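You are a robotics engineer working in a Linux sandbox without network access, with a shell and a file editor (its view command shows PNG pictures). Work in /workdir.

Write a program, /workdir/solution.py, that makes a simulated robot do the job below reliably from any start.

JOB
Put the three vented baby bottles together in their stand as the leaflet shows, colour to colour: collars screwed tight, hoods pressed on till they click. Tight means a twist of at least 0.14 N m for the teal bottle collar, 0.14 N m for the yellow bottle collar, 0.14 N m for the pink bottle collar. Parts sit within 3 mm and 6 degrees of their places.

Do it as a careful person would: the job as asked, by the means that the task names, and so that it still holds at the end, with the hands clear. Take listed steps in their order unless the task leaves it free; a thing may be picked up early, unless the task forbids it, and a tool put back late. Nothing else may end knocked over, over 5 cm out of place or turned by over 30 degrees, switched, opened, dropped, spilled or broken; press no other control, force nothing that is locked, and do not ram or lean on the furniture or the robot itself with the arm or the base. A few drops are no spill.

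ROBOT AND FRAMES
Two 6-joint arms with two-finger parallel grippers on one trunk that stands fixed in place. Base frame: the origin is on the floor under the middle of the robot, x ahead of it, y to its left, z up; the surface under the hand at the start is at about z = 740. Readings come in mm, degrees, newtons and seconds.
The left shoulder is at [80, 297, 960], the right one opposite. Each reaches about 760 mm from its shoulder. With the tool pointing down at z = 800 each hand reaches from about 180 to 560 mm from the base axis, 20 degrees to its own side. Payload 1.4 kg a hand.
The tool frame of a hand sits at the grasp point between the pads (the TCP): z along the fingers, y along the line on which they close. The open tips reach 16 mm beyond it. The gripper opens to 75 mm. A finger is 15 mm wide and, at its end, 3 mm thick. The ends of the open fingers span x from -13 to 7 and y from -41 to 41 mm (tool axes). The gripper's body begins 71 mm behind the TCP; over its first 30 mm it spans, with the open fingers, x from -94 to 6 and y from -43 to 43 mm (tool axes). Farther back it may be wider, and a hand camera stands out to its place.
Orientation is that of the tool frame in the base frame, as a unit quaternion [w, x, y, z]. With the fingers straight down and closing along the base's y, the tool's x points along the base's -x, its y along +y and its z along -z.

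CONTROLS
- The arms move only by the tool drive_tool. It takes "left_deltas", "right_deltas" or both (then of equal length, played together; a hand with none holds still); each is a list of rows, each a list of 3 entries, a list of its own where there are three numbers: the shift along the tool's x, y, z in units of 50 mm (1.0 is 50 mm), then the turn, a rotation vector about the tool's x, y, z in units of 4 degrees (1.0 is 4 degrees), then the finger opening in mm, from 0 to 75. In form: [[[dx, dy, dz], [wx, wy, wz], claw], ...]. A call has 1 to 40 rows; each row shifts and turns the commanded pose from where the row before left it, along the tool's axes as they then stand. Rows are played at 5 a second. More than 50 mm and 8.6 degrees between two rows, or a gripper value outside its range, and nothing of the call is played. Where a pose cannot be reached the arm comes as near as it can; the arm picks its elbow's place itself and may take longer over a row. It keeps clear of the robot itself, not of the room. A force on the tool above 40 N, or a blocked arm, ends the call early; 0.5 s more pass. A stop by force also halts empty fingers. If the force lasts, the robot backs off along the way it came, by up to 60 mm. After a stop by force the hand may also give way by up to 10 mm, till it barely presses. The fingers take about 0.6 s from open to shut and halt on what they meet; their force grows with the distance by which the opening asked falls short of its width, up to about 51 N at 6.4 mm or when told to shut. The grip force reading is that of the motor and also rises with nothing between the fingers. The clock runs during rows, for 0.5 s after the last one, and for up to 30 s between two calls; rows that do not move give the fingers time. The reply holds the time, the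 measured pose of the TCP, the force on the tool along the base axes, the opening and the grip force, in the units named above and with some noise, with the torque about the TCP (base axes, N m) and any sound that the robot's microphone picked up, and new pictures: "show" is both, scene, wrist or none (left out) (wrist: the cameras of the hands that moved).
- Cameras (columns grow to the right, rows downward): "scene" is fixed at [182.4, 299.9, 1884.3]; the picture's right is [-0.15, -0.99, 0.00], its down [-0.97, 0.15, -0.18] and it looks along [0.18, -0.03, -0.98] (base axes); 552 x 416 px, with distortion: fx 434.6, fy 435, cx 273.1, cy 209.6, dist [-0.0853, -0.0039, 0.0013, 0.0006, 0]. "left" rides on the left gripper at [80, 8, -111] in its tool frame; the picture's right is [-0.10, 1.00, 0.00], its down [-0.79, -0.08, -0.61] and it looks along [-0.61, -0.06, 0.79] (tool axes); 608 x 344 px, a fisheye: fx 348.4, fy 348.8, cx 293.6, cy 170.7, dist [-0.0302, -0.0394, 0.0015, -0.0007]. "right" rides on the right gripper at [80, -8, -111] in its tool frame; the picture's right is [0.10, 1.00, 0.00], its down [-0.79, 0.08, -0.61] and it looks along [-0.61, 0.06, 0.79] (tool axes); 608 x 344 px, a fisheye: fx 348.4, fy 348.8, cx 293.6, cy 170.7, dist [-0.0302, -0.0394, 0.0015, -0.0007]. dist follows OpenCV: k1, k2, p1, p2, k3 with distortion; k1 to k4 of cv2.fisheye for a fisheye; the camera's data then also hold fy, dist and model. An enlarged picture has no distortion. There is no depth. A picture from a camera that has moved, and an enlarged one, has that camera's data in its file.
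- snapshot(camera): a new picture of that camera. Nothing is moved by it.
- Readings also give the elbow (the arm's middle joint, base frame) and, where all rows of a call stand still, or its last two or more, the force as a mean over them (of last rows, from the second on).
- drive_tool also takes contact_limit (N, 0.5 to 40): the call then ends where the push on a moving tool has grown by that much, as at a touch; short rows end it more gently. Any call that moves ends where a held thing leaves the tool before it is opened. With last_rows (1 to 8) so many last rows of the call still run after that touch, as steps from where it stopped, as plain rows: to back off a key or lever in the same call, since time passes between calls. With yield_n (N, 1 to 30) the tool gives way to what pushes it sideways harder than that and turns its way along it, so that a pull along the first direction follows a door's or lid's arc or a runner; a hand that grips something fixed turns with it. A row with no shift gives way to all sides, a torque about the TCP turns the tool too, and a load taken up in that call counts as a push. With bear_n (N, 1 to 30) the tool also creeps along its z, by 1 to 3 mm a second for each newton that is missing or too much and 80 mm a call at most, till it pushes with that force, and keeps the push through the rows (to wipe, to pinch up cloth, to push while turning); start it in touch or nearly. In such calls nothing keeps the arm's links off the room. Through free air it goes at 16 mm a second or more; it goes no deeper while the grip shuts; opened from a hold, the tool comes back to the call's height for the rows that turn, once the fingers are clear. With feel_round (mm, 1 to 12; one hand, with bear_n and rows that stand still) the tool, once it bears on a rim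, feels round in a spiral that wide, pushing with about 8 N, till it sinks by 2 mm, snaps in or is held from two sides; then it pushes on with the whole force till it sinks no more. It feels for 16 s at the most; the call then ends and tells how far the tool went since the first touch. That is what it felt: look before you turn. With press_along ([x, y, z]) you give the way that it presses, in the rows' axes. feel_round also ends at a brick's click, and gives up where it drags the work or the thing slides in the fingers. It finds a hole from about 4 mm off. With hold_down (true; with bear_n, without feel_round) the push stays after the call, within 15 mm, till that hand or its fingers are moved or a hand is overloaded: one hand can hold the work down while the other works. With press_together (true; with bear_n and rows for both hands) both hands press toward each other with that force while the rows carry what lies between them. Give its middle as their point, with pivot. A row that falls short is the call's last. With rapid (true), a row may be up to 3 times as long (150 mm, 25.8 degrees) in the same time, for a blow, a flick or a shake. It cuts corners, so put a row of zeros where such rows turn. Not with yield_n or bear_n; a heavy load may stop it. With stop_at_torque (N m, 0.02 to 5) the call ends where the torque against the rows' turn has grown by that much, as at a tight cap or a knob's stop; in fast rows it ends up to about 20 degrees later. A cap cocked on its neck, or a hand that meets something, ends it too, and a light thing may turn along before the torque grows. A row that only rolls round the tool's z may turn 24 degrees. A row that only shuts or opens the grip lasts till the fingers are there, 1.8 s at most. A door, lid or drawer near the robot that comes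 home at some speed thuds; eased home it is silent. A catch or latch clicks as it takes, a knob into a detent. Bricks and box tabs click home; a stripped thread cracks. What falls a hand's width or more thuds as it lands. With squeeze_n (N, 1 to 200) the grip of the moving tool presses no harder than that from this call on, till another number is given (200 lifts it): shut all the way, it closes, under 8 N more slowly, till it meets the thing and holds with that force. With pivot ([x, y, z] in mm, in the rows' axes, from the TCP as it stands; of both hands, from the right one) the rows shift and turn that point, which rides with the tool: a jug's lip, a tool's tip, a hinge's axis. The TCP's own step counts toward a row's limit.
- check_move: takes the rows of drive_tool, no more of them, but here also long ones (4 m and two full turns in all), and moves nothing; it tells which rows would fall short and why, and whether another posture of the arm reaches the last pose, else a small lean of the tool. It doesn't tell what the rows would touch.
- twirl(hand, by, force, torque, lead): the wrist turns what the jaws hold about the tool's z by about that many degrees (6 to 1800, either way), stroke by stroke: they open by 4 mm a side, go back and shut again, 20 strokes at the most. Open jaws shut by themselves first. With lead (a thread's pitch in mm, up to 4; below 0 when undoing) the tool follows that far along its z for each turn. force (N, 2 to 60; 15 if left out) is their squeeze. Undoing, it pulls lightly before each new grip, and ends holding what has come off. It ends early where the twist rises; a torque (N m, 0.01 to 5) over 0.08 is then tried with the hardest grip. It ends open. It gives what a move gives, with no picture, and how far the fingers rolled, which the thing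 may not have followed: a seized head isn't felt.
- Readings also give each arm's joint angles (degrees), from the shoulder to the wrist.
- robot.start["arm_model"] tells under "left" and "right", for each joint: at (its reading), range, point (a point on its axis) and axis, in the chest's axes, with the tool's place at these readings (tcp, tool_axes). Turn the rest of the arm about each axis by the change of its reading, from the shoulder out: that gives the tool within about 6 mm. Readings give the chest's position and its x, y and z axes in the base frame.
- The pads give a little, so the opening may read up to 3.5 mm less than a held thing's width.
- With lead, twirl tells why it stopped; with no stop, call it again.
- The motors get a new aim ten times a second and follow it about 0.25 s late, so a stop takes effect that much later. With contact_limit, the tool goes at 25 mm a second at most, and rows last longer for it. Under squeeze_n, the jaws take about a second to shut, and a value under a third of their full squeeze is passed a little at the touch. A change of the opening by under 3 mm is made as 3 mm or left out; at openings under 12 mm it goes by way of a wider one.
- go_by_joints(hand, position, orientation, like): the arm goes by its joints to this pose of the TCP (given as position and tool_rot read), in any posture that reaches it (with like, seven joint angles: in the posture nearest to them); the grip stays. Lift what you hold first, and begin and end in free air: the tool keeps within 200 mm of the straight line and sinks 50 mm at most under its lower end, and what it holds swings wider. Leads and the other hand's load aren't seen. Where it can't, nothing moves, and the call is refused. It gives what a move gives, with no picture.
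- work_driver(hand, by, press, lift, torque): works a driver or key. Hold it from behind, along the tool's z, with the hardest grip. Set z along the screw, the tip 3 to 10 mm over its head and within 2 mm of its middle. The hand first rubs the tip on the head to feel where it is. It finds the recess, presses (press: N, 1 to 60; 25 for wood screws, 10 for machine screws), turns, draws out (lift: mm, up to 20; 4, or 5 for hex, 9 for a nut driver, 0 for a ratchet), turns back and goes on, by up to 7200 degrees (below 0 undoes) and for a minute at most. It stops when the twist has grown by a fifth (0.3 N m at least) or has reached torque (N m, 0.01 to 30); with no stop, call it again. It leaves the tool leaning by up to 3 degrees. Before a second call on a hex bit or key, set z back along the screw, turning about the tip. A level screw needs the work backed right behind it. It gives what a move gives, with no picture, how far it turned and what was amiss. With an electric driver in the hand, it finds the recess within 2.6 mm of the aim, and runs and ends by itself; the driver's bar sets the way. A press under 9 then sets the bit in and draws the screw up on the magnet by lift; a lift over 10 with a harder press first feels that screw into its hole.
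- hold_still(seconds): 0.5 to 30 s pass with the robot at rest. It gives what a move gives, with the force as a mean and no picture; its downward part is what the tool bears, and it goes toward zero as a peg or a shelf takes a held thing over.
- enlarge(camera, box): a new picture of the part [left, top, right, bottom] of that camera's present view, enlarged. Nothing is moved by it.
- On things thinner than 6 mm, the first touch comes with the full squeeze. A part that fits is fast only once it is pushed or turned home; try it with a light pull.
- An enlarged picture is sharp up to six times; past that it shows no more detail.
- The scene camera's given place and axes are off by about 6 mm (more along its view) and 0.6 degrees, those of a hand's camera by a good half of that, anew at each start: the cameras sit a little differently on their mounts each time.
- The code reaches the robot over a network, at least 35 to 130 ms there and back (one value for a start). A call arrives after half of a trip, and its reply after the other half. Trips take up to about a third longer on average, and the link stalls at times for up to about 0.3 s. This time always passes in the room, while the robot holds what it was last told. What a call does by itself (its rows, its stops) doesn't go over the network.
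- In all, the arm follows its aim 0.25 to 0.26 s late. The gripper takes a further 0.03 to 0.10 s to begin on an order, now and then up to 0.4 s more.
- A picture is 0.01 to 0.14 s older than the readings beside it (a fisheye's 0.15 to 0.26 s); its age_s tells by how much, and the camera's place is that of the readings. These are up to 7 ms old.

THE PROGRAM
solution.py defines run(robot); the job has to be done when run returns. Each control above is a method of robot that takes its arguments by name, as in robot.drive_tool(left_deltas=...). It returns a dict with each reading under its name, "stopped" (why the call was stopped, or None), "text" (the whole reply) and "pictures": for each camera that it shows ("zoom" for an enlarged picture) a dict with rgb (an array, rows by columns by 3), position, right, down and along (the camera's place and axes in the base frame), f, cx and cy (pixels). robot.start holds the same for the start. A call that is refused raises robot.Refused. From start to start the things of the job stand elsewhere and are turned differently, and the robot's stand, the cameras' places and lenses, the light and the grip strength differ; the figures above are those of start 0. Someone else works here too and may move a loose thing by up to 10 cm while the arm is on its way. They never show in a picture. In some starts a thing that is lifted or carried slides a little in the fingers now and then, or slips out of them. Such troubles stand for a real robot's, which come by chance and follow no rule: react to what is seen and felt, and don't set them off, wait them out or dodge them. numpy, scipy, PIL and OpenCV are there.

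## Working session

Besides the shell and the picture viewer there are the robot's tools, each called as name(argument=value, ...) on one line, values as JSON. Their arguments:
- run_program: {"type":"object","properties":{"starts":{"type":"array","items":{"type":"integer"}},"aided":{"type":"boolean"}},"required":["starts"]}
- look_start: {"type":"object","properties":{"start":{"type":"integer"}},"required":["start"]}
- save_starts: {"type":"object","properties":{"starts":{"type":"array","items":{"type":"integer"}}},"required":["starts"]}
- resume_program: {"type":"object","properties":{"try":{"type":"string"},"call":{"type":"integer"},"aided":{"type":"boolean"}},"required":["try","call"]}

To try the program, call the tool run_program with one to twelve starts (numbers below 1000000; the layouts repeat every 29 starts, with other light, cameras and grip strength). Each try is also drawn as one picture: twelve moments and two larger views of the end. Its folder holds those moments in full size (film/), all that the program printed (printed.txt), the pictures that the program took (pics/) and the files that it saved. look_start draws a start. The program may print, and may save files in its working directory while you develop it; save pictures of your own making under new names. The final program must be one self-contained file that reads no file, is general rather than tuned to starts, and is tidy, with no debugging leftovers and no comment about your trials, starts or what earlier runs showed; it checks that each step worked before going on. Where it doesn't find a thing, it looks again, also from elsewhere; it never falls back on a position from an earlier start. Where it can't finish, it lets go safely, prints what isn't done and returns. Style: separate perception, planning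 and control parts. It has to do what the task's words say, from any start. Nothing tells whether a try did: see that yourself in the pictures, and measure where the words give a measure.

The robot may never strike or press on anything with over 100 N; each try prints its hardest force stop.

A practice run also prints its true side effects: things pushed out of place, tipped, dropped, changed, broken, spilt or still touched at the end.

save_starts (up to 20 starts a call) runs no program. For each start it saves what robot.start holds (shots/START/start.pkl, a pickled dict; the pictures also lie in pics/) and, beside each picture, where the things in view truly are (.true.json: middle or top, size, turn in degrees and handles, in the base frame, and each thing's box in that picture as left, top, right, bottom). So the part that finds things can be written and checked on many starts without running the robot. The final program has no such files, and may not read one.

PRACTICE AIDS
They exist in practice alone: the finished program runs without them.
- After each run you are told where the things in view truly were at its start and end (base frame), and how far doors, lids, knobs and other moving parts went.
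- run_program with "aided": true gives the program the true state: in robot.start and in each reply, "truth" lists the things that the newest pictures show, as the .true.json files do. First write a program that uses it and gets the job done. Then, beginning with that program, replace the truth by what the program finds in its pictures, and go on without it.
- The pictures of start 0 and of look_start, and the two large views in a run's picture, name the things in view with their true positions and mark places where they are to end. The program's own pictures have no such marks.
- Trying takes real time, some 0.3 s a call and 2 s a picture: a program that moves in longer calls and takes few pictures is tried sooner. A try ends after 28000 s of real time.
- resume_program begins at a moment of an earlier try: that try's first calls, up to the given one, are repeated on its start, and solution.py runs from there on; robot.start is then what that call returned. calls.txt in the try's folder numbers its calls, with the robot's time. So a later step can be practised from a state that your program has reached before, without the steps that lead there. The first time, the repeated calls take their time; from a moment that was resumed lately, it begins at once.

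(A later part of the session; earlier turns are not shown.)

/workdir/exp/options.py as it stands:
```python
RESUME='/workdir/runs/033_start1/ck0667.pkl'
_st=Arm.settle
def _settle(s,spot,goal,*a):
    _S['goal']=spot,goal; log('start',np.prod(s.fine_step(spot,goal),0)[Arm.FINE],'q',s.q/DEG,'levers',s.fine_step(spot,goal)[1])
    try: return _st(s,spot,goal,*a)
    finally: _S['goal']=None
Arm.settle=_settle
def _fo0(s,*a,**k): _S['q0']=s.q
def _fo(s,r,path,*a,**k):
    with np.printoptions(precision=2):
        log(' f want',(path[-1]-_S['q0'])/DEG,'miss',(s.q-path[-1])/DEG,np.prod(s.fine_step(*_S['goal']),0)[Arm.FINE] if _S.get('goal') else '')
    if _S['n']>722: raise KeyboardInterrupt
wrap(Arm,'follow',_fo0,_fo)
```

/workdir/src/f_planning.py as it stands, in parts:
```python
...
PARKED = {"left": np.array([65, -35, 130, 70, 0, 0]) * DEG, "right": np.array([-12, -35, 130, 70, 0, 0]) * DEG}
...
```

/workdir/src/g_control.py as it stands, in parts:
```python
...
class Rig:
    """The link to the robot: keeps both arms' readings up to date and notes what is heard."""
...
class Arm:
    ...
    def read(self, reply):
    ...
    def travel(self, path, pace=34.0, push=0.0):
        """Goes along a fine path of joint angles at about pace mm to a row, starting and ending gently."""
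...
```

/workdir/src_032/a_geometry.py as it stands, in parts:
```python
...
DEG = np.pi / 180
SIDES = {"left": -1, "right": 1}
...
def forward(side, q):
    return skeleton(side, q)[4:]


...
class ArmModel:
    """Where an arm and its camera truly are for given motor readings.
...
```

```bash
cd /workdir && sed -n 140,364p src/b_vision.py
```

```text
    "well": Shape([(0, 0, INNER), (31, 0, INNER), (31, 7, CREASE), (31, 31.2, CREASE), (30.2, 32, SMOOTH),
                   (28.2, 32, SMOOTH), (26.8, 30, CREASE), (26.8, 8, CREASE), (0, 8, INNER)]),
    "bottle": Shape([(0, 0, INNER), (23.1, 0, SMOOTH), (26, 2.8, SMOOTH), (26.05, 74, CREASE), (26.1, 79.5, CREASE),
                     (23.8, 87.1, SMOOTH), (19.4, 92.1, SMOOTH), (19.8, 96.2, SMOOTH), (20, 105, SMOOTH),
                     (19.4, 108, CREASE), (17, 108, CREASE), (17, 92, INNER), (24, 80, INNER), (24, 3, INNER),
                     (0, 3, INNER)]),
    "vent": Shape([(0, 0, INNER), (3.9, 0, SMOOTH), (4, 67, CREASE), (14.6, 67, SMOOTH), (16.4, 69, SMOOTH),
                   (16.4, 72, CREASE), (19, 72, SMOOTH), (19, 74, CREASE), (13, 74, SMOOTH), (13, 76.5, CREASE),
                   (12, 77.5, SMOOTH), (7, 77.5, SMOOTH), (7, 85.9, CREASE), (6, 87, SMOOTH), (0, 87, INNER)]),
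    "teat": Shape([(0, 0, INNER), (19.1, 0, SMOOTH), (19.1, 2, CREASE), (15.2, 2, CREASE), (15.4, 12, SMOOTH),
                   (13.7, 19.1, SMOOTH), (8, 25.2, SMOOTH), (5, 29.9, SMOOTH), (5.7, 35.7, SMOOTH),
                   (4.6, 38.4, SMOOTH), (3.5, 39.8, SMOOTH), (0, 40, INNER)]),
    "collar": Shape([(21, 0, INNER), (24.6, 0, SMOOTH), (24.6, 13.8, CREASE), (22.6, 13.8, SMOOTH),
                     (22.6, 18.8, CREASE), (21.3, 20, SMOOTH), (16, 20.1, CREASE), (16, 17, INNER), (21, 17, INNER)]),
    "capped": Shape([(0, 0, INNER), (23.1, 0, SMOOTH), (26, 2.8, SMOOTH), (26.05, 74, CREASE), (26.1, 79.5, CREASE),
                     (23.8, 87.1, SMOOTH), (19.4, 92.1, SMOOTH), (19.8, 96, SMOOTH), (24.6, 96, CREASE),
                     (24.6, 109.8, CREASE), (22.6, 109.8, SMOOTH), (22.6, 114.8, CREASE), (21.3, 116, SMOOTH),
                     (15.3, 116, CREASE), (15.4, 122, SMOOTH), (13.7, 129.1, SMOOTH), (8, 135.2, SMOOTH),
                     (5, 139.9, SMOOTH), (5.7, 145.7, SMOOTH), (3.5, 149.8, SMOOTH), (0, 150, INNER)]),
    "hood": Shape([(0, 0, INNER), (25.2, 0, SMOOTH), (25.1, 21.7, SMOOTH), (23.5, 32, SMOOTH), (18.5, 40.3, SMOOTH),
                   (11.1, 44.4, SMOOTH), (0, 45, INNER)]),
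}


class Body:
    """A part with its place: the middle of its foot and the direction of its axis.

    A well also has a stack: the parts that are in it, placed relative to its foot.
    """

    def __init__(self, kind, colour, foot, axis=UP, stack=()):
        self.kind, self.colour, self.shape, self.stack = kind, colour, SHAPES[kind], stack
        self.foot, self.axis = np.array(foot, float), np.array(axis, float)

    def __repr__(self):
        return f"{self.colour} {self.kind}" if self.colour else self.kind

    def at(self, height):
        return self.foot + self.axis * height

    def middle(self):
        return self.at(self.shape.height / 2)

    def axes(self):
        return swing(UP, self.axis)

    def moved(self, foot, axis=None):
        return Body(self.kind, self.colour, foot, self.axis if axis is None else axis, self.stack)

    def carried(self, origin, axes):
        """This body, given in a frame, in the coordinates in which that frame is given."""
        return self.moved(origin + axes @ self.foot, axes @ self.axis)

    def within(self, origin, axes):
        return self.moved((self.foot - origin) @ axes, self.axis @ axes)

    def contents(self):
        return [part.moved(self.foot + part.foot) for part in self.stack]

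    def points(self, spacing):
        """Points all over the surface."""
        outer = self.shape.corners[self.shape.kinds != INNER]
        profile = np.vstack([np.linspace(a, b, int(np.linalg.norm(b - a) / spacing) + 1, endpoint=False)
                             for a, b in zip(outer, outer[1:])] + [outer[-1:]])
        out = heading(np.linspace(0, 2 * np.pi, int(2 * np.pi * self.shape.radius / spacing), endpoint=False))
        return self.foot + (profile[:, :1, None] * out + profile[:, 1:, None] * UP).reshape(-1, 3) @ self.axes().T

    def screens(self, points, eye):
        """Which of the points this body hides from the eye."""
        rays, to_middle = unit(eye - points), self.middle() - points
        bound = np.hypot(self.shape.radius, self.shape.height / 2)
        nearest = (to_middle * rays).sum(1)
        crossing = ((to_middle ** 2).sum(1) - nearest ** 2 < bound ** 2) & (nearest > -bound)
        if crossing.any():
            steps, axes = nearest[crossing, None] + np.arange(-bound, bound), self.axes()
            trail = ((points[crossing] - self.foot) @ axes)[:, None] + steps[..., None] * (rays[crossing] @ axes)[:, None]
            crossing[crossing] = (self.shape.contains(trail) & (steps > 0.5)).any(1)
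        return crossing


class Edges:
    """Points on edges in space, with their pixels and their directions in a view."""

    def __init__(self, view, points, tangents, outward, outline):
        self.points, self.outline = points, outline
        self.pixels = view.project(points)
        self.along = unit(view.project(points + 0.1 * tangents) - self.pixels)
        across = self.along[:, ::-1] * [1, -1]
        flipped = ((view.project(points + 0.1 * outward) - self.pixels) * across).sum(1) < 0
        self.across = np.where(flipped[:, None], -across, across)

    @staticmethod
    def of(view, body, others=(), spacing=4.0, unscreened=False, squash=np.eye(3)):
        """The edges of a body that a view can show, some pixels apart; squash is how a grip deforms it."""
        axes = body.axes()
        points, tangents, outward, outline = body.shape.edges((view.eye - body.foot) @ axes,
                                                              spacing * view.pixel_size(body.middle()))
        points, tangents, outward = points @ axes.T, tangents @ axes.T @ squash, outward @ axes.T
        probes, points = body.foot + points + 0.3 * outward, body.foot + points @ squash
        seen = unscreened | view.clear(view.project(points), 3) & ((points - view.eye) @ view.axes[:, 2] > 20)
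        for screen in (body, *body.contents(), *others):
            seen[seen] = ~screen.screens(probes[seen], view.eye)
        return Edges(view, points[seen], tangents[seen], outward[seen], outline[seen])

    def __len__(self):
        return len(self.points)

    def only(self, chosen):
        part = copy.copy(self)
        vars(part).update({name: values[chosen] for name, values in vars(self).items()})
        return part

    @staticmethod
    def joined(parts):
        whole = copy.copy(parts[0])
        vars(whole).update({name: np.concatenate([vars(part)[name] for part in parts]) for name in vars(whole)})
        return whole

    def match(self, view, reach):
        """For each point, how far off the picture's edge lies (pixels) and how plain that edge is (0 to 1)."""
        steps = np.arange(-reach - 1.5, reach + 1.51, 0.5)
        lines = self.pixels[:, None] + steps[:, None] * self.across[:, None]
        colours = sum(sample(view.lab, lines + k * self.along[:, None]) for k in (-1, 0, 1)) / 3
        slope, steps = np.linalg.norm(colours[:, 4:] - colours[:, :-4], axis=2), steps[2:-2]
        peaks = (slope[:, 1:-1] >= slope[:, :-2]) & (slope[:, 1:-1] > slope[:, 2:])
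        merit = peaks * np.sqrt(slope[:, 1:-1]) * np.exp(-0.5 * (steps[1:-1] / reach) ** 2)
        best, each = merit.argmax(1) + 1, np.arange(len(self))
        before, peak, after = slope[each, best - 1], slope[each, best], slope[each, best + 1]
        offsets = steps[best] + 0.25 * (before - after) / np.minimum(before - 2 * peak + after, -1e-6)
        return np.clip(offsets, -reach, reach), np.clip((peak - 2.5) / 8, 0, 1) * (merit.max(1) > 0)

    def evidence(self, view, pixels):
        """The mean strength (0 to 1) of the picture's edges across these edges, were they at these pixels."""
        slope_x, slope_y = (sample(s, pixels) for s in view.slopes())
        across = np.linalg.norm(slope_x * self.across[:, :1] + slope_y * self.across[:, 1:], axis=-1)
        along = np.linalg.norm(slope_x * self.along[:, :1] + slope_y * self.along[:, 1:], axis=-1)
        weights = np.where(self.outline, 1.0, 0.5)
        return (np.clip(across - along, 0, 4) * view.clear(pixels)) @ weights / (4 * weights.sum())


def robust_step(design, offsets, weights, scale, prior, prior_pull):
    """One outlier-proof least-squares step; returns it and the information that the data gave."""
    step = np.zeros(design.shape[1])
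    for _ in range(4):
        trusted = weights / (1 + ((offsets - design @ step) / scale) ** 2)
        information = design.T @ (design * trusted[:, None])
        step = np.linalg.solve(information + prior, design.T @ (trusted * offsets) + prior @ prior_pull)
    return step, information


class Fit:
    """A body fitted to a view. quality is the share of its outline that the picture bears out."""

    def __init__(self, view, guess, others=(), spread=(3, 3, 3), sway=0.0, reaches=(5, 3, 2, 1.5), pivot=None,
                 squash=np.eye(3)):
        self.body, self.quality, self.count, self.shown = guess.moved(guess.foot), 0.0, 0, 0.0
        prior, total = np.diag(1 / np.r_[spread, np.full(3, max(sway, 1e-5))] ** 2), np.zeros(6)
        pivot = guess.shape.height / 2 if pivot is None else pivot
        for reach in reaches:
            edges = Edges.of(view, self.body, others, squash=squash)
            if edges.outline.sum() < 8:
                return
            offsets, weights = edges.match(view, reach)
            pull, centre = view.pull(edges.points, edges.across), self.body.at(pivot)
            design = np.hstack([pull, np.cross(edges.points - centre, pull)])
            step, self.information = robust_step(design, offsets, weights * np.where(edges.outline, 1, 0.4),
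                                                 reach / 3, prior, -total)
            total += step
            axis = turn(step[3:]) @ self.body.axis
            self.body = guess.moved(centre + step[:3] - axis * pivot, axis)
        agrees = (np.abs(offsets - design @ step) < 0.8) * np.minimum(2 * weights, 1)
        self.count, self.quality = int(edges.outline.sum()), float(agrees[edges.outline].mean())
        self.shown = self.count / Edges.of(view, self.body, unscreened=True).outline.sum()

    def scatter(self, view):
        """The covariance of the fitted middle: what the edges leave open plus what the shape may be off."""
        ray = self.body.middle() - view.eye
        return (np.linalg.inv(self.information[:3, :3] + 1e-3 * np.eye(3)) / self.quality ** 2
                + np.outer(ray, ray) * 0.008 ** 2 + np.eye(3) * (0.15 + 0.3 * view.pixel_size(view.eye + ray)) ** 2)


def mosaic(tiles):
    """One picture put together from enlarged pictures of the same camera."""
    f = min(tile["f"] for tile in tiles)
    corners = np.array([(np.array(corner) - [tile["cx"], tile["cy"]]) * f / tile["f"] for tile in tiles
                        for corner in ((0, 0), tile["rgb"].shape[1::-1])])
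    centre, size = -corners.min(0), np.ptp(corners, axis=0).astype(int)
    rgb = np.zeros((size[1], size[0], 3), np.uint8)
    for tile in tiles:
        scale = f / tile["f"]
        warp = np.c_[np.eye(2) * scale, centre - np.array([tile["cx"], tile["cy"]]) * scale]
        cv2.warpAffine(tile["rgb"], warp, tuple(size), rgb, cv2.INTER_LINEAR, cv2.BORDER_TRANSPARENT)
    return dict(tiles[0], rgb=rgb, f=f, cx=centre[0], cy=centre[1])


FINGER_OUTLINE = np.array([(7, 23.8, -50.9), (6.8, 16.6, -32.7), (6.9, 10.1, -17.7), (6.6, 7.5, -10.4),
                           (6.7, 2.9, 15.3), (7, 1.8, 15.9), (6, 0, 16.1), (-4.3, 0, 15.9), (-17.6, 0, 1),
                           (-37.4, 1.4, -20.7)])
FINGER_PIECES = [np.array(corners, float) for corners in (
    [(7, 0, 16), (7, 2.8, 16), (-4.3, 0, 16), (7, 7.5, -10), (-27, 0, -10), (7, 0, -10)],
    [(7, 7.5, -10), (-27, 0, -10), (7, 0, -10), (7, 27, -56), (7, 0, -56), (-66, 0, -50)],
    [(8, 28, -54), (8, -50, -62), (-92, -50, -62), (-92, 28, -54), (8, 28, -90), (8, -50, -90)])]


def hide_fingers(view, tcp, axes, gap):
    for side in (-1, 1):
        for piece in FINGER_PIECES:
            view.hide(tcp + ((piece + [0, gap / 2, 0]) * [1, side, 1]) @ axes.T, 3)


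def fit_mount(view, gap):
    """Moves a view that is posed in its tool's frame until the open fingers fit; returns the information gained."""
    sides = [(a + (b - a) * t, b - a) for a, b in zip(FINGER_OUTLINE, FINGER_OUTLINE[1:])
             for t in np.arange(0.8, np.linalg.norm(b - a), 1.6) / np.linalg.norm(b - a)]
    points, tangents = np.array(sides).transpose(1, 0, 2) + [[[0, gap / 2, 0]], [[0, 0, 0]]]
    points, tangents = np.vstack([points, points * [1, -1, 1]]), unit(np.vstack([tangents, tangents * [1, -1, 1]]))
    prior, total = np.diag(1 / ArmModel.SPREAD[ArmModel.MOUNT] ** 2), np.zeros(6)
    for reach in (20, 14, 10, 6, 4, 2, 2):
        edges = Edges(view, points, tangents, tangents, np.ones(len(points), bool))
        offsets, weights = edges.match(view, reach)
        step, information = robust_step(view.leverage(edges), offsets, weights * view.shows(edges.pixels, 3),
                                        reach / 3, prior, -total)
        view.shift(step)
        total += step
    return information
```

```bash
cd /workdir && cat exp/trace.py; cat L.sh S.sh; cat tmp/stats.py | head -40; ls runs | tail -20
```

```text
# ---- development tracing (not part of the final program)
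import pickle, time, re, traceback, os
np.set_printoptions(precision=1,suppress=True,linewidth=200)
_LOG=open('log.txt','w'); _S=dict(n=0,clock=0,truth=None,depth=0,pic=0)
def log(*a): print('#%d %.0fs'%(_S['n'],_S['clock']),' '*_S['depth'],*a,file=_LOG,flush=True)
class Logged:
    def __init__(s,robot): s.r=robot; s.start=robot.start; s.Refused=robot.Refused
    def __getattr__(s,name):
        f=getattr(s.r,name)
        def g(**kw):
            r=f(**kw); _S['n']+=1; _S['clock']=r.get('clock',_S['clock'])
            if name=='snapshot': _S['picture']=r['pictures'][kw['camera']]
            if r.get('truth') and name!='drive_tool': _S['truth']=r['truth']
            extra=[l for l in r['text'].split('\n') if l and not re.match(r'(clock|left_|right_|chest|taken|left joints|right joints|[\d.]+ times)',l)]
            if extra or r['stopped']: log('[%s]'%name,extra)
            return r
        return g
def tnear(p,r=40):
    return ' | '.join('%s %s t%d z%s'%(t['name'].split()[-1],np.array(t['centre']).astype(int),t['tilt'],t['foot_top_z'][0]) for t in _S['truth'] or [] if flat_distance(t['centre'],p)<r)
def overlay(view,bodies,name,scale=1.0):
    im=cv2.resize(view.rgb[...,::-1],None,fx=scale,fy=scale,interpolation=cv2.INTER_CUBIC).copy()
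    for b in bodies:
        try: px=Edges.of(view,b,[o for o in bodies if o is not b]).pixels
        except Exception: continue
        for u in px: cv2.circle(im,tuple(np.round(((u+.5)*scale-.5)*16).astype(int)),9,(0,0,255),-1,cv2.LINE_AA,4)
    cv2.imwrite(name,im)
def desc(x):
    if isinstance(x,Body): return '%s@%s'%(x,x.foot)+('' if abs(x.axis[2])>.9999 else ' ax%s'%(x.axis/DEG))
    if isinstance(x,Arm): return x.side
    if isinstance(x,Move): return 'Move(%.0f %s %s lean%.0f %s)'%(x.cost,x.side,desc(x.part),np.arccos(-x.held.axis[2])/DEG,desc(x.spot) if x.spot else '')
    return '' if isinstance(x,(View,np.ndarray)) else str(x)
def wrap(cls,name,before=None,after=None,nest=False):
    f=getattr(cls,name)
    def g(self,*a,**k):
        if before: before(self,*a,**k)
        _S['depth']+=nest
        try: r=f(self,*a,**k)
        finally: _S['depth']-=nest
        if after: after(self,r,*a,**k)
        return r
    setattr(cls,name,g)
for _n in ('pick','put_down','insert','run_down','tighten','recover'): wrap(Hands,_n,lambda s,*a,_n=_n:log(_n.upper(),*map(desc,a)),nest=True)
wrap(Job,'search',lambda s:log('SEARCH',s.eyes.missing()),lambda s,r:log('searched; missing',s.eyes.missing()),True)
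wrap(Job,'survey',after=lambda s,r:log('SURVEY',[(b,int(s.eyes.merits[b])) for b in s.eyes.atlas.bodies if s.eyes.merits[b]<3],'missing',s.eyes.missing(),'slabs',[x.frame[0] for x in s.eyes.slabs[::4]],'shift',[m.errors[ArmModel.SHIFT] for m in s.eyes.atlas.models.values()]))
_fits=[]
wrap(Fit,'__init__',after=lambda s,r,*a,**k:_fits.append(s) or _fits.__delitem__(slice(0,-8)))
def _look(s,view,arm=None,**k):
    _S['pic']=_S['n']; _S['view']=view; overlay(view,s.atlas.landmarks(view)[:12]+s.stacked()+s.held(),'v%04d.jpg'%_S['n'])
wrap(Eyes,'look',after=_look)
def _loc(s,r,view,guess,*a,**k):
    f=_fits[-1]
    if not r and f.count>24 or f.quality<.65 and f.count>24 or np.linalg.norm(f.body.foot-guess.foot)>2.5: log('locate',guess,'q%.2f n%d'%(f.quality,f.count),'d',f.body.foot-guess.foot,*(['ax',f.body.axis[:2]/DEG] if abs(f.body.axis[2])<.99999 else []),'' if r else 'FAILED')
    if not r and f.count>24: overlay(view,[f.body],'f%04d.jpg'%_S['n'],1.5)
wrap(Eyes,'locate',after=_loc)
def _ref0(s,view,arm): _S['held']=arm.held; _fits.clear()
def _ref(s,r,view,arm):
    _S['hq']=max(f.quality for f in _fits)
    if not r: overlay(view,s.held(),'f%04d.jpg'%_S['n'],1.5)
    if len(_fits)>1 or not r or np.linalg.norm(arm.held.middle()-_S['held'].middle())>1.5: log('held q',np.array([f.quality*100 for f in _fits]).astype(int),'d',arm.held.middle()-_S['held'].middle(),'ang %.1f'%(angle_between(arm.held.axis,_S['held'].axis)/DEG),'' if r else 'FAILED')
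wrap(Eyes,'refit_held',_ref0,_ref)
import sys
wrap(Eyes,'forget',lambda s,b:b in s.merits and _S['clock']>45 and sys._getframe(2).f_code.co_name!='pick' and log('FORGOT',desc(b),'in',sys._getframe(2).f_code.co_name,'merit %.1f'%s.merits[b]))
wrap(Eyes,'note',lambda s,b,*a:_S['clock']>45 and log('note',desc(b),a[:1]))
wrap(Arm,'settle',lambda s,*a:_S.update(n0=_S['n']),lambda s,r,spot,goal,*a:r and log('settle x%d'%(_S['n']-_S['n0']),'step mm',np.prod(s.fine_step(spot,goal),0)[Arm.FINE]))
wrap(Hands,'close_on',after=lambda s,r,arm,part:log('gap',arm.gap))
wrap(Hands,'lower',after=lambda s,r,arm,well,*a:log('lowered',r,'F',arm.force))
wrap(Hands,'press_home',after=lambda s,r,arm:log('pressed',r))
wrap(Arm,'orbit',after=lambda s,r,centre,axis,angle,*a,**k:log('orbit %.0f'%(angle/DEG),'off',s.where(PINCH)-centre,'M %.2f'%(s.moment@axis),'F',s.force))
KIND=dict(bottle='bottle',tube='vent',teat='teat',collar='collar',hood='hood',stand='stand')
def tfind(kind,p):
    c=[t for t in _S['truth'] or [] if KIND.get(t['name'].split()[-1])==kind and np.linalg.norm(t['centre']-p)<35]
    return min(c,key=lambda t:np.linalg.norm(t['centre']-p)) if c else None
def _sight(s,r,arm,well):
    h=arm.held.carried(*arm.pose()); view=_S['view']; out=unit((h.middle()-view.eye)*[1,1,0]); B=np.array([out,np.cross(UP,out),UP])
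    e=68 if h.kind=='vent' else 0; msg=['sight',h.kind,'lean %.0f'%(np.arccos(-arm.held.axis[2])/DEG),'est',B@(h.at(e)-r.at(e)),'tilt',(B@h.axis/DEG)[:2]]
    a,b=tfind(h.kind,h.middle()),tfind('bottle',well.at(62)) if well.stack and h.kind!='bottle' else None
    if a and b:
        true=np.array(a['centre'])-b['centre']+[0,0,54+8-HANDLING[h.kind].seat-h.shape.height/2]
        msg+=['ERR',B@(h.middle()-r.middle()-true),'truetilt',a['tilt']]
        pickle.dump(dict(pic=_S['picture'],eye=view.eye,axes=view.axes,pose=arm.pose(),gap=arm.gap,kind=h.kind,before=(_S['held'].foot,_S['held'].axis),after=(arm.held.foot,arm.held.axis),well=well.foot,stack=[(x.kind,x.foot) for x in well.stack],seat=r.foot,a=a,b=b),open('s%04d.pkl'%_S['n'],'wb'))
    log(*msg,'q%.0f'%(100*_S['hq']))
wrap(Hands,'sight_seat',after=_sight)
_cs=Hands.check_seated
def _check(s,arm,well):
    try: _cs(s,arm,well)
    finally: log('truth:',tnear(well.foot))
def _fos(s,r,view,seat):
    f=max(_fits,key=lambda f:f.quality); m=HANDLING[seat.kind].mouth
    log('onseat',seat,'q%.2f n%d'%(f.quality,f.count),'d',f.body.at(m)-seat.at(m),'ax',f.body.axis[:2]/DEG,'' if r else 'FAILED')
    if not r: overlay(view,[f.body],'f%04d.jpg'%_S['n'],1.5)
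wrap(Eyes,'find_on_seat',lambda *a:_fits.clear(),_fos)
Hands.check_seated=_check
_print=print
def _p(*a): log('>>>',*a); _print(*a)
class Pick(pickle.Pickler):
    def reducer_override(s,o):
        if isinstance(o,Shape): return (str,('SHAPE',))
        if type(o).__module__==Job.__module__ and not isinstance(o,type):
            return (dict,(),None,None,iter([('__cls',type(o).__name__),('__vars',[(k,[*v.items()] if k=='merits' else v) for k,v in vars(o).items() if k!='robot'])]))
        return NotImplemented
def revive(o,robot,memo):
    if id(o) in memo: return memo[id(o)]
    if isinstance(o,dict) and '__cls' in o:
        c=globals()[o['__cls']]; x=memo[id(o)]=c.__new__(c)
        for k,v in o['__vars']: v=revive(v,robot,memo); setattr(x,k,dict(v) if k=='merits' else v)
        if c is Body: x.shape=SHAPES[x.kind]
        elif c in (Rig,Eyes): x.robot=robot
        return x
    if isinstance(o,dict): x=memo[id(o)]={}; x.update({k:revive(v,robot,memo) for k,v in o.items()}); return x
    if isinstance(o,list): x=memo[id(o)]=[]; x.extend(revive(v,robot,memo) for v in o); return x
    if type(o) is tuple: return tuple(revive(v,robot,memo) for v in o)
    return o
def _ck(s,step):
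    Pick(open('ck%04d.pkl'%_S['n'],'wb')).dump(s); log('== advance',step,'cpu %.0f'%time.process_time())
    if step==STOP_AT: raise KeyboardInterrupt
wrap(Job,'advance',_ck)
RESUME=STOP_AT=None
if os.path.exists('/workdir/exp/options.py'): exec(open('/workdir/exp/options.py').read())
def run(robot):
    global print
    robot=Logged(robot); job=Job(robot)
    if RESUME:
        raw=pickle.load(open(RESUME,'rb')); job=revive(raw,robot,{}); Job.survey=lambda s:None; _S['n']=int(RESUME[-8:-4])
        robot.start=pickle.load(open(os.path.dirname(RESUME)+'/start.pkl','rb'))
    pickle.dump(dict(pictures=dict(scene=robot.start['pictures']['scene'])),open('start.pkl','wb'))
    print=lambda *a,**k: _print(*a,**k) if k else _p(*a)
    for phase in (job.carry_out,job.stand_back):
        try: phase()
        except (Setback,robot.Refused) as trouble: print('Stopping:',trouble)
        except KeyboardInterrupt: break
        except Exception: print(traceback.format_exc()[-900:]); break
    job.report()
#!/bin/bash
# L.sh run_dir from to [exclude regex]
awk -v a=$2 -v b=$3 '{n=substr($1,2)+0} n>=a&&n<=b' runs/$1/log.txt | grep -vE "RECOVER|advance|forget|${4:-XXXX}" | sed 's/  */ /g; s/stand \[[^|]*| //; s/\[ /[/g' | cut -c1-200
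#!/bin/bash
# S.sh run-prefix : one-screen summary of each start's log
for d in runs/$1*; do echo "== $d $(tail -1 $d/log.txt | cut -c1-150)"; grep -E ">>>|SEARCH|FORGOT|PUT_DOWN|Traceback|Error|thud|crack|force on" $d/log.txt | grep -v "All three" | sed 's/  */ /g; s/Trying again: //; s/\[ /[/g' | cut -c1-${2:-130} | head -${3:-14}; done
import sys,glob,re,collections,numpy as np
np.set_printoptions(precision=1,suppress=True,linewidth=200)
R=collections.defaultdict(list); S=[]
for pat in sys.argv[1:]:
  for f in sorted(glob.glob('/workdir/runs/%s*/log.txt'%pat)):
    L=open(f).read().split('\n'); k=0
    for i,l in enumerate(L):
        if 'INSERT' in l: k=0
        if 'settle' in l: S.append(int(re.search(r'x(\d+)',l)[1]))
        if 'lowered' in l:
            m=re.search(r'sight (\w+) lean (\d+) est \[(.*?)\]',L[i-1])
            if m and k==0 and not('033_start1' in f and i>330): R[m[1]].append([*map(float,m[3].split()),'True' in l,int(m[2])])
            k+=1
for k,v in R.items():
    v=np.array(v); print(k,len(v),'ok %.2f'%v[:,3].mean(),'mean',v[:,:3].mean(0),'std',v[:,:3].std(0),'fails',v[v[:,3]==0][:,[0,1,2,4]].tolist())
print('settle calls',sorted(collections.Counter(S).items()))
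027_start0
027_start12
027_start3
027_start6
028_start0
028_start12
029_start0
029_start12
030_start0
030_start12
031_start12
032_start0
032_start12
033_start1
033_start2
033_start3
033_start4
034_start4
035_start4
036_start1
```

```bash
cd /workdir && : > exp/options.py; ./S.sh 033 150 20; cat runs/034_start4/log.txt | cut -c1-200 | head -40; cat runs/035_start4/log.txt | cut -c1-200 | head -40
```

```text
== runs/033_start1 #1734 3551s  >>> Not done: teal hood.
#242 474s PUT_DOWN right teat@[310. -140. 740.]
#636 1324s FORGOT yellow hood@[488.6 -381.7 740. ] in review merit 53.0
#636 1324s >>> the yellow hood is not to be seen in front of the hand.
#639 1329s SEARCH [yellow hood]
#741 1524s >>> the teal hood doesn't click.
#815 1669s >>> the teal hood doesn't click.
#895 1831s >>> the teal hood doesn't click.
#973 1988s >>> the teal hood doesn't click.
#1044 2130s >>> the teal hood doesn't click.
#1118 2278s >>> the teal hood doesn't click.
#1206 2459s >>> the teal hood doesn't click.
#1296 2646s >>> the teal hood doesn't click.
#1386 2833s >>> the teal hood doesn't click.
#1467 2998s >>> the teal hood doesn't click.
#1557 3184s >>> the teal hood doesn't click.
#1638 3350s >>> the teal hood doesn't click.
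#1724 3525s >>> the teal hood doesn't click.
#1726 3529s PUT_DOWN left teal hood@[430. -180. 740.]
#1734 3551s >>> Not done: teal hood.
== runs/033_start2 #279 558s  >>> Not done: pink teat, teal collar, yellow collar, pink collar, teal hood, yellow hood, pink hood.
#174 352s >>> the fingers missed the vent.
#179 360s FORGOT vent@[578.9 632.5 740.1] in review merit 24.9
#179 360s >>> the vent is not where it was.
#182 366s SEARCH [vent]
#278 556s >>> the way leads out of reach.
#279 558s >>> Stopping: the way leads out of reach
#279 558s >>> Stopping: the way leads out of reach
#279 558s >>> Not done: pink teat, teal collar, yellow collar, pink collar, teal hood, yellow hood, pink hood.
== runs/033_start3 #251 507s  >>> Not done: teal vent, yellow vent, teal teat, yellow teat, pink teat, teal collar, yellow collar, pink collar, teal hood, yellow hood, p
#80 168s >>> the yellow bottle is not to be seen in the fingers.
#95 195s >>> the yellow bottle is not to be seen in the fingers.
#185 372s >>> the fingers missed the vent.
#192 385s FORGOT vent@[611.5 600.1 740. ] in review merit 19.7
#192 385s >>> the vent is not where it was.
#195 390s SEARCH [vent]
#213 429s >>> the fingers missed the vent.
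#220 441s FORGOT vent@[655.5 535.1 739.9] in review merit 45.8
#220 441s >>> the vent is not where it was.
#223 447s SEARCH [vent]
#227 456s FORGOT vent@[638.5 529. 746.2] ax[54.6 15.2 8.6] in discover merit 0.7
#229 464s >>> no way to take the vent.
#232 470s >>> no way to take the vent.
#234 474s >>> no way to take the vent.
#236 477s >>> no way to take the vent.
#238 481s >>> no way to take the vent.
#240 484s >>> no way to take the vent.
#242 488s >>> no way to take the vent.
#244 491s >>> no way to take the vent.
#246 495s >>> no way to take the vent.
== runs/033_start4 #201 378s  >>> Not done: teal vent, teal teat, yellow teat, pink teat, teal collar, yellow collar, pink collar, teal hood, yellow hood, pink hood.
#135 258s >>> the fingers missed the vent.
#142 269s FORGOT vent@[623.3 481.3 740. ] in review merit 18.7
#142 269s >>> the vent is not where it was.
#145 274s SEARCH [vent]
#176 336s >>> no way to take the vent.
#178 340s >>> no way to take the vent.
#180 343s >>> no way to take the vent.
#182 346s >>> no way to take the vent.
#184 350s >>> no way to take the vent.
#186 353s >>> no way to take the vent.
#188 356s >>> no way to take the vent.
#190 359s >>> no way to take the vent.
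#192 362s >>> no way to take the vent.
#194 365s >>> no way to take the vent.
#196 368s >>> no way to take the vent.
#198 371s >>> no way to take the vent.
#201 378s >>> Not done: teal vent, teal teat, yellow teat, pink teat, teal collar, yellow collar, pink collar, teal hood, yellow hood, pink hood.
#127 0s  >>> Traceback (most recent call last):
  File "solution.py", line 2224, in run
    try: phase()
         ~~~~~^^
  File "solution.py", line 1970, in carry_out
    self.advance(step)
    ~~~~~~~~~~~~^^^^^^
  File "solution.py", line 2131, in g
    if before: before(self,*a,**k)
               ~~~~~~^^^^^^^^^^^^^
  File "solution.py", line 2210, in _ck
    Pick(open('ck%04d.pkl'%_S['n'],'wb')).dump(s); log('== advance',step,'cpu %.0f'%time.process_time())
    ~~~~~~~~~~~~~~~~~~~~~~~~~~~~~~~~~~~~~~~~~~^^^
AttributeError: Can't get local object 'run.<locals>.<lambda>'

#127 0s  >>> Not done: teal vent, yellow vent, teal teat, yellow teat, pink teat, teal collar, yellow collar, pink collar, teal hood, yellow hood, pink hood.
#127 0s  == advance vent cpu 0
#127 0s  PICK Move(1 left vent@[623.7 481.6 740. ] lean34 )
#134 253s   glided pinch-goal [-0.5 -1.9  0.4] gap 31.9 tube [614 495 783] t0 z740.0
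#135 253s   settled pinch-goal [-0.5 -1.9  0.4] gap 31.9 tube [614 495 783] t0 z740.0
#137 256s   21 pinch-goal [-0.3 -2.3  0.3] gap 19.9 tube [614 495 783] t0 z740.0
#139 257s   shut pinch-goal [-0.2 -2.2  0.4] gap 13.0 tube [615 494 784] t1 z740.0
#139 257s  >>> Not done: teal vent, yellow vent, teal teat, yellow teat, pink teat, teal collar, yellow collar, pink collar, teal hood, yellow hood, pink hood.
```

```bash
cd /workdir && for d in runs/032_start0 runs/033_start*; do echo $d; grep -E "settle x|PICK|INSERT|RUN_DOWN" $d/log.txt | awk '{n=substr($1,2)+0} n<760' | sed 's/  */ /g; s/\[ /[/g' | awk '/settle/{printf "%s ", $4; next} {printf "| %s ", substr($3,1,2)}'; echo; done; grep -E " f want|start" runs/036_start1/log.txt | sed 's/  */ /g; s/\[ /[/g' | cut -c1-170 | head -44
```

```text
runs/032_start0
| PI x2 | IN x1 | PI x1 | IN x1 | PI | IN x1 | PI x1 | IN x1 | PI x1 | IN x4 | PI x8 | IN x3 | PI x1 | IN | PI x1 | IN | PI x2 | IN x2 | PI | IN x3 x1 | RU x2 | PI x1 | IN x3 x1 | PI | IN x2 | RU x2 x1 | PI x1 x1 | IN x2 | PI x1 | IN | RU x1 | PI x1 | IN x1 x1 | PI | IN x2 | PI | IN x2 | PI | IN x2 
runs/033_start1
| PI x1 | IN x1 | PI x2 | IN x2 | PI x1 | IN x1 x1 | PI x1 | IN x3 | PI x1 | IN x2 x1 | PI x1 | IN x2 | PI | IN x3 x2 | PI x1 | IN x4 x1 | PI | PI x3 | IN x2 x5 | PI x1 | IN | RU x2 x2 | PI | IN x3 | PI x1 | IN x4 x3 | RU x2 | PI | IN x2 | PI | IN x4 x4 | RU x6 | PI x4 | IN x3 x3 | PI | IN x1 | PI | PI | IN x1 | PI x8 | IN x7 x8 x5 x6 x6 | IN x8 
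runs/033_start2
| PI x2 | IN x1 | PI x2 | IN x1 | PI x1 | IN x1 | PI x1 | IN | PI x3 | IN x6 x5 | PI x8 | PI | PI x3 | IN x2 | PI x8 | IN x1 | PI x3 | IN | PI 
runs/033_start3
| PI x2 | IN x3 x2 | PI x1 | IN x3 | IN x3 | IN x3 x3 | PI x2 | IN x2 x1 | PI x2 | IN x3 | PI x8 | PI | PI x6 | PI 
runs/033_start4
| PI | IN x2 | PI x1 | IN x1 | PI x1 | IN x2 | PI x4 | IN x1 | PI | PI | PI | IN x4 
#668 1379s f want [-56.81 -74.2 69.69 13.19 6.4 10.9 ] miss [-0.19 -0.1 0.1 -0.3 0.19 0.4 ] 
#669 1386s f want [-115.01 81.69 -72. -24.73 -13.36 -24.35] miss [-0.77 0.19 0.39 -0.38 -0.24 -0.36] 
#672 1390s f want [3.74 9.33 10.06 -34.45 -1.34 8.68] miss [-0.24 0.37 -0.25 0.15 -0.16 -0.08] 
#674 1393s f want [2.2 20.34 -28.67 7.75 1.53 1.54] miss [-0.27 0.42 -0.26 -0.06 -0.33 0.06] 
#674 1393s start [2. -0.8 0.1] q [-44.8 76.1 40.2 18.4 -13.8 -13.8] levers [669. 677.4 0. 252.6 0. 0. ]
#675 1395s f want [-0.08 0. 0. 0. 0. 0. ] miss [-0.24 0.04 -0.19 0.1 -0.19 -0. ] [2.21 -0.13 0.25]
#676 1398s f want [0.26 0. 0. 0. 0. 0. ] miss [-0.29 -0.01 0.61 -0.09 0. -0. ] [2.53 -3.02 -1.68]
#677 1400s f want [0.38 -0.36 0. 0. 0. 0. ] miss [-0.16 0.28 0.41 -0. -0. -0.1 ] [0.09 -4.12 -3.19]
#678 1403s f want [0. -0.59 0. -1.01 0. 0. ] miss [-0. 0.09 -0.09 -0.37 -0. 0. ] [0.13 2.26 3.26]
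#679 1406s f want [0. 0.03 0. 0.75 0. 0. ] miss [-0.03 -0.24 0.68 -0.56 0.01 -0. ] [0.47 1.55 -0.18]
#680 1408s f want [0. 0.02 0. 0. 0. 0. ] miss [-0.01 0.27 0.5 0.01 0. -0. ] [0.63 -4.26 -2.16]
#681 1411s f want [0. -0.62 0. -0.68 0. 0. ] miss [-0.05 -0.25 0.53 -0.9 -0.01 0. ] [1.22 3.42 2.72]
#682 1414s f want [0. 0.15 0. 0.67 0. 0. ] miss [-0.04 -0.16 0.78 -0.39 0.01 -0. ] [1.73 -0.1 -1.65]
#685 1419s f want [-0.47 -7.96 9.31 -1.38 -0.54 -0.48] miss [-0.31 0.44 0.38 0.08 -0.17 0.08] 
#686 1424s f want [12.03 -72.93 71.41 28.03 16.66 20. ] miss [-0.34 -0.17 0.2 0.07 -0.45 -0.4 ] 
#688 1428s f want [21.14 0.75 4.55 -31.88 15.38 12.65] miss [-0.64 -0.55 0.53 0.07 -0.78 -0.05] 
#690 1431s f want [0.51 4.76 5.53 -10.23 0.43 0.19] miss [-0.5 -0.36 0.38 0.03 -0.43 0.01] 
#691 1431s start [1.9 11.5 -5.2] q [-13.7 -1.3 135.5 0.8 16.1 18.1] levers [380.7 370.8 0. 264.4 0. 0. ]
#692 1434s f want [0.03 0. 0. -1.08 0. 0. ] miss [-0.41 -0.08 -0.01 -0.43 -0.11 0. ] [2.34 11.96 2.07]
#693 1436s f want [0.49 0. 0. 0.63 0. 0. ] miss [-0.43 -0. 0. -0.53 0.02 -0.1 ] [2.1 12.02 1.54]
#694 1439s f want [0.58 0. 0. 0.65 0. 0. ] miss [-0.46 -0. 0.01 -0.34 -0.01 0. ] [1.23 11.99 0.04]
#695 1441s f want [0.53 0. 0. 0. 0. 0. ] miss [-0.53 -0.01 -0. 0. 0. 0.1 ] [1.18 12.01 0.09]
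#696 1443s f want [0.59 0. 0. 0. 0. 0. ] miss [-0.68 -0. 0. 0. -0.1 0. ] [1.43 11.96 0.11]
#697 1446s f want [0.71 0. 0. 0. 0. 0. ] miss [-0.63 -0.02 0.06 -0.02 0.01 -0. ] [0.89 11.96 -0.16]
#698 1448s f want [0.69 0. 0. 0. 0. 0. ] miss [-0.5 -0.07 0.02 0.01 0. -0. ] [-0.36 12.37 -0.32]
#699 1448s start [-0.7 11.8 -0.1] q [-13.7 -1.5 135.6 -0.3 15.9 18.1] levers [380.8 370.8 0. 264.6 0. 0. ]
#700 1451s f want [0. 2.91 0. 0. 0. 0. ] miss [-0.2 -0.52 0.09 -0.1 0. -0.1 ] 
#703 1454s f want [-0.02 -0. 0. 0. -0.09 -0. ] miss [-0.18 0.13 0.25 0.43 -0.31 -0.1 ] 
#704 1455s f want [0.18 -0.13 -0.25 -0.43 0.31 0.1 ] miss [-0.18 0.19 0.5 0.6 -0.31 -0.1 ] 
#705 1456s f want [0.18 -0.19 -0.5 -0.6 0.31 0.1 ] miss [0.02 0.52 0.72 0.81 -0.31 -0.1 ] 
#706 1458s f want [-0.02 -0.52 -0.72 -0.81 0.31 0.1 ] miss [-0.26 0.93 0.83 0.91 -0.42 -0.1 ] 
#707 1460s f want [0. 0. 0. 0. 0. 0.] miss [0. -0.85 -0.64 -0.92 -0.1 0.1 ] 
#709 1464s f want [4.75 -16.84 0.04 18.02 3.07 3.81] miss [-0.46 -0.54 0.78 -0.41 -0.66 -0.01] 
#710 1469s f want [74.9 -18.6 -6.69 52.81 -17.8 -21.8 ] miss [0.5 -1.01 0.58 -0. 0.2 0.7 ] 
```

```bash
cd /workdir && cat mk.sh dev.sh && cat > exp/e12.py <<'EOF'

np.set_printoptions(precision=2,suppress=True,linewidth=200)
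def run(robot):
    rig=Rig(robot,{s:ArmModel(s) for s in SIDES}); rng=np.random.default_rng(1); out=open('log.txt','w')
    for side,arm in rig.arms.items():
        other=rig.arms['left' if side=='right' else 'right']
        other.travel(np.linspace(other.q,PARKED[other.side],9))
        for phase in range(2):
            if phase:
                tcp,axes=forward(side,arm.q); x,y,z,w=Rotation.from_matrix(axes).as_quat()
                r=robot.go_by_joints(hand=side,position=tcp.tolist(),orientation=[w,x,y,z]); arm.read(r); arm.aim=tcp,axes
            M=[]
            for k in range(12):
                q=(np.array([-15*(side=='left')+10,0,100,50,0,0])+rng.uniform(-1,1,6)*[30,12,12,20,15,30])*DEG
                q0=arm.q; arm.travel(np.linspace(arm.q,q,9)); M.append((arm.q-q)/DEG)
                print(side,phase,np.sign(q-q0).astype(int),M[-1],file=out)
            print(side,phase,'mean',np.mean(M,0),'std',np.std(M,0))
EOF
./mk.sh src/a_geometry.py src/b_vision.py src/c_finding.py src/d_atlas.py src/e_eyes.py src/f_planning.py src/g_control.py exp/e12.py
```

```text
#!/bin/bash
cat "$@" > /workdir/solution.py && python3 -m py_compile /workdir/solution.py && echo built $(wc -l < /workdir/solution.py)
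#!/bin/bash
cd /workdir && ./mk.sh src/[a-z]_*.py exp/trace.py
built 1684
```

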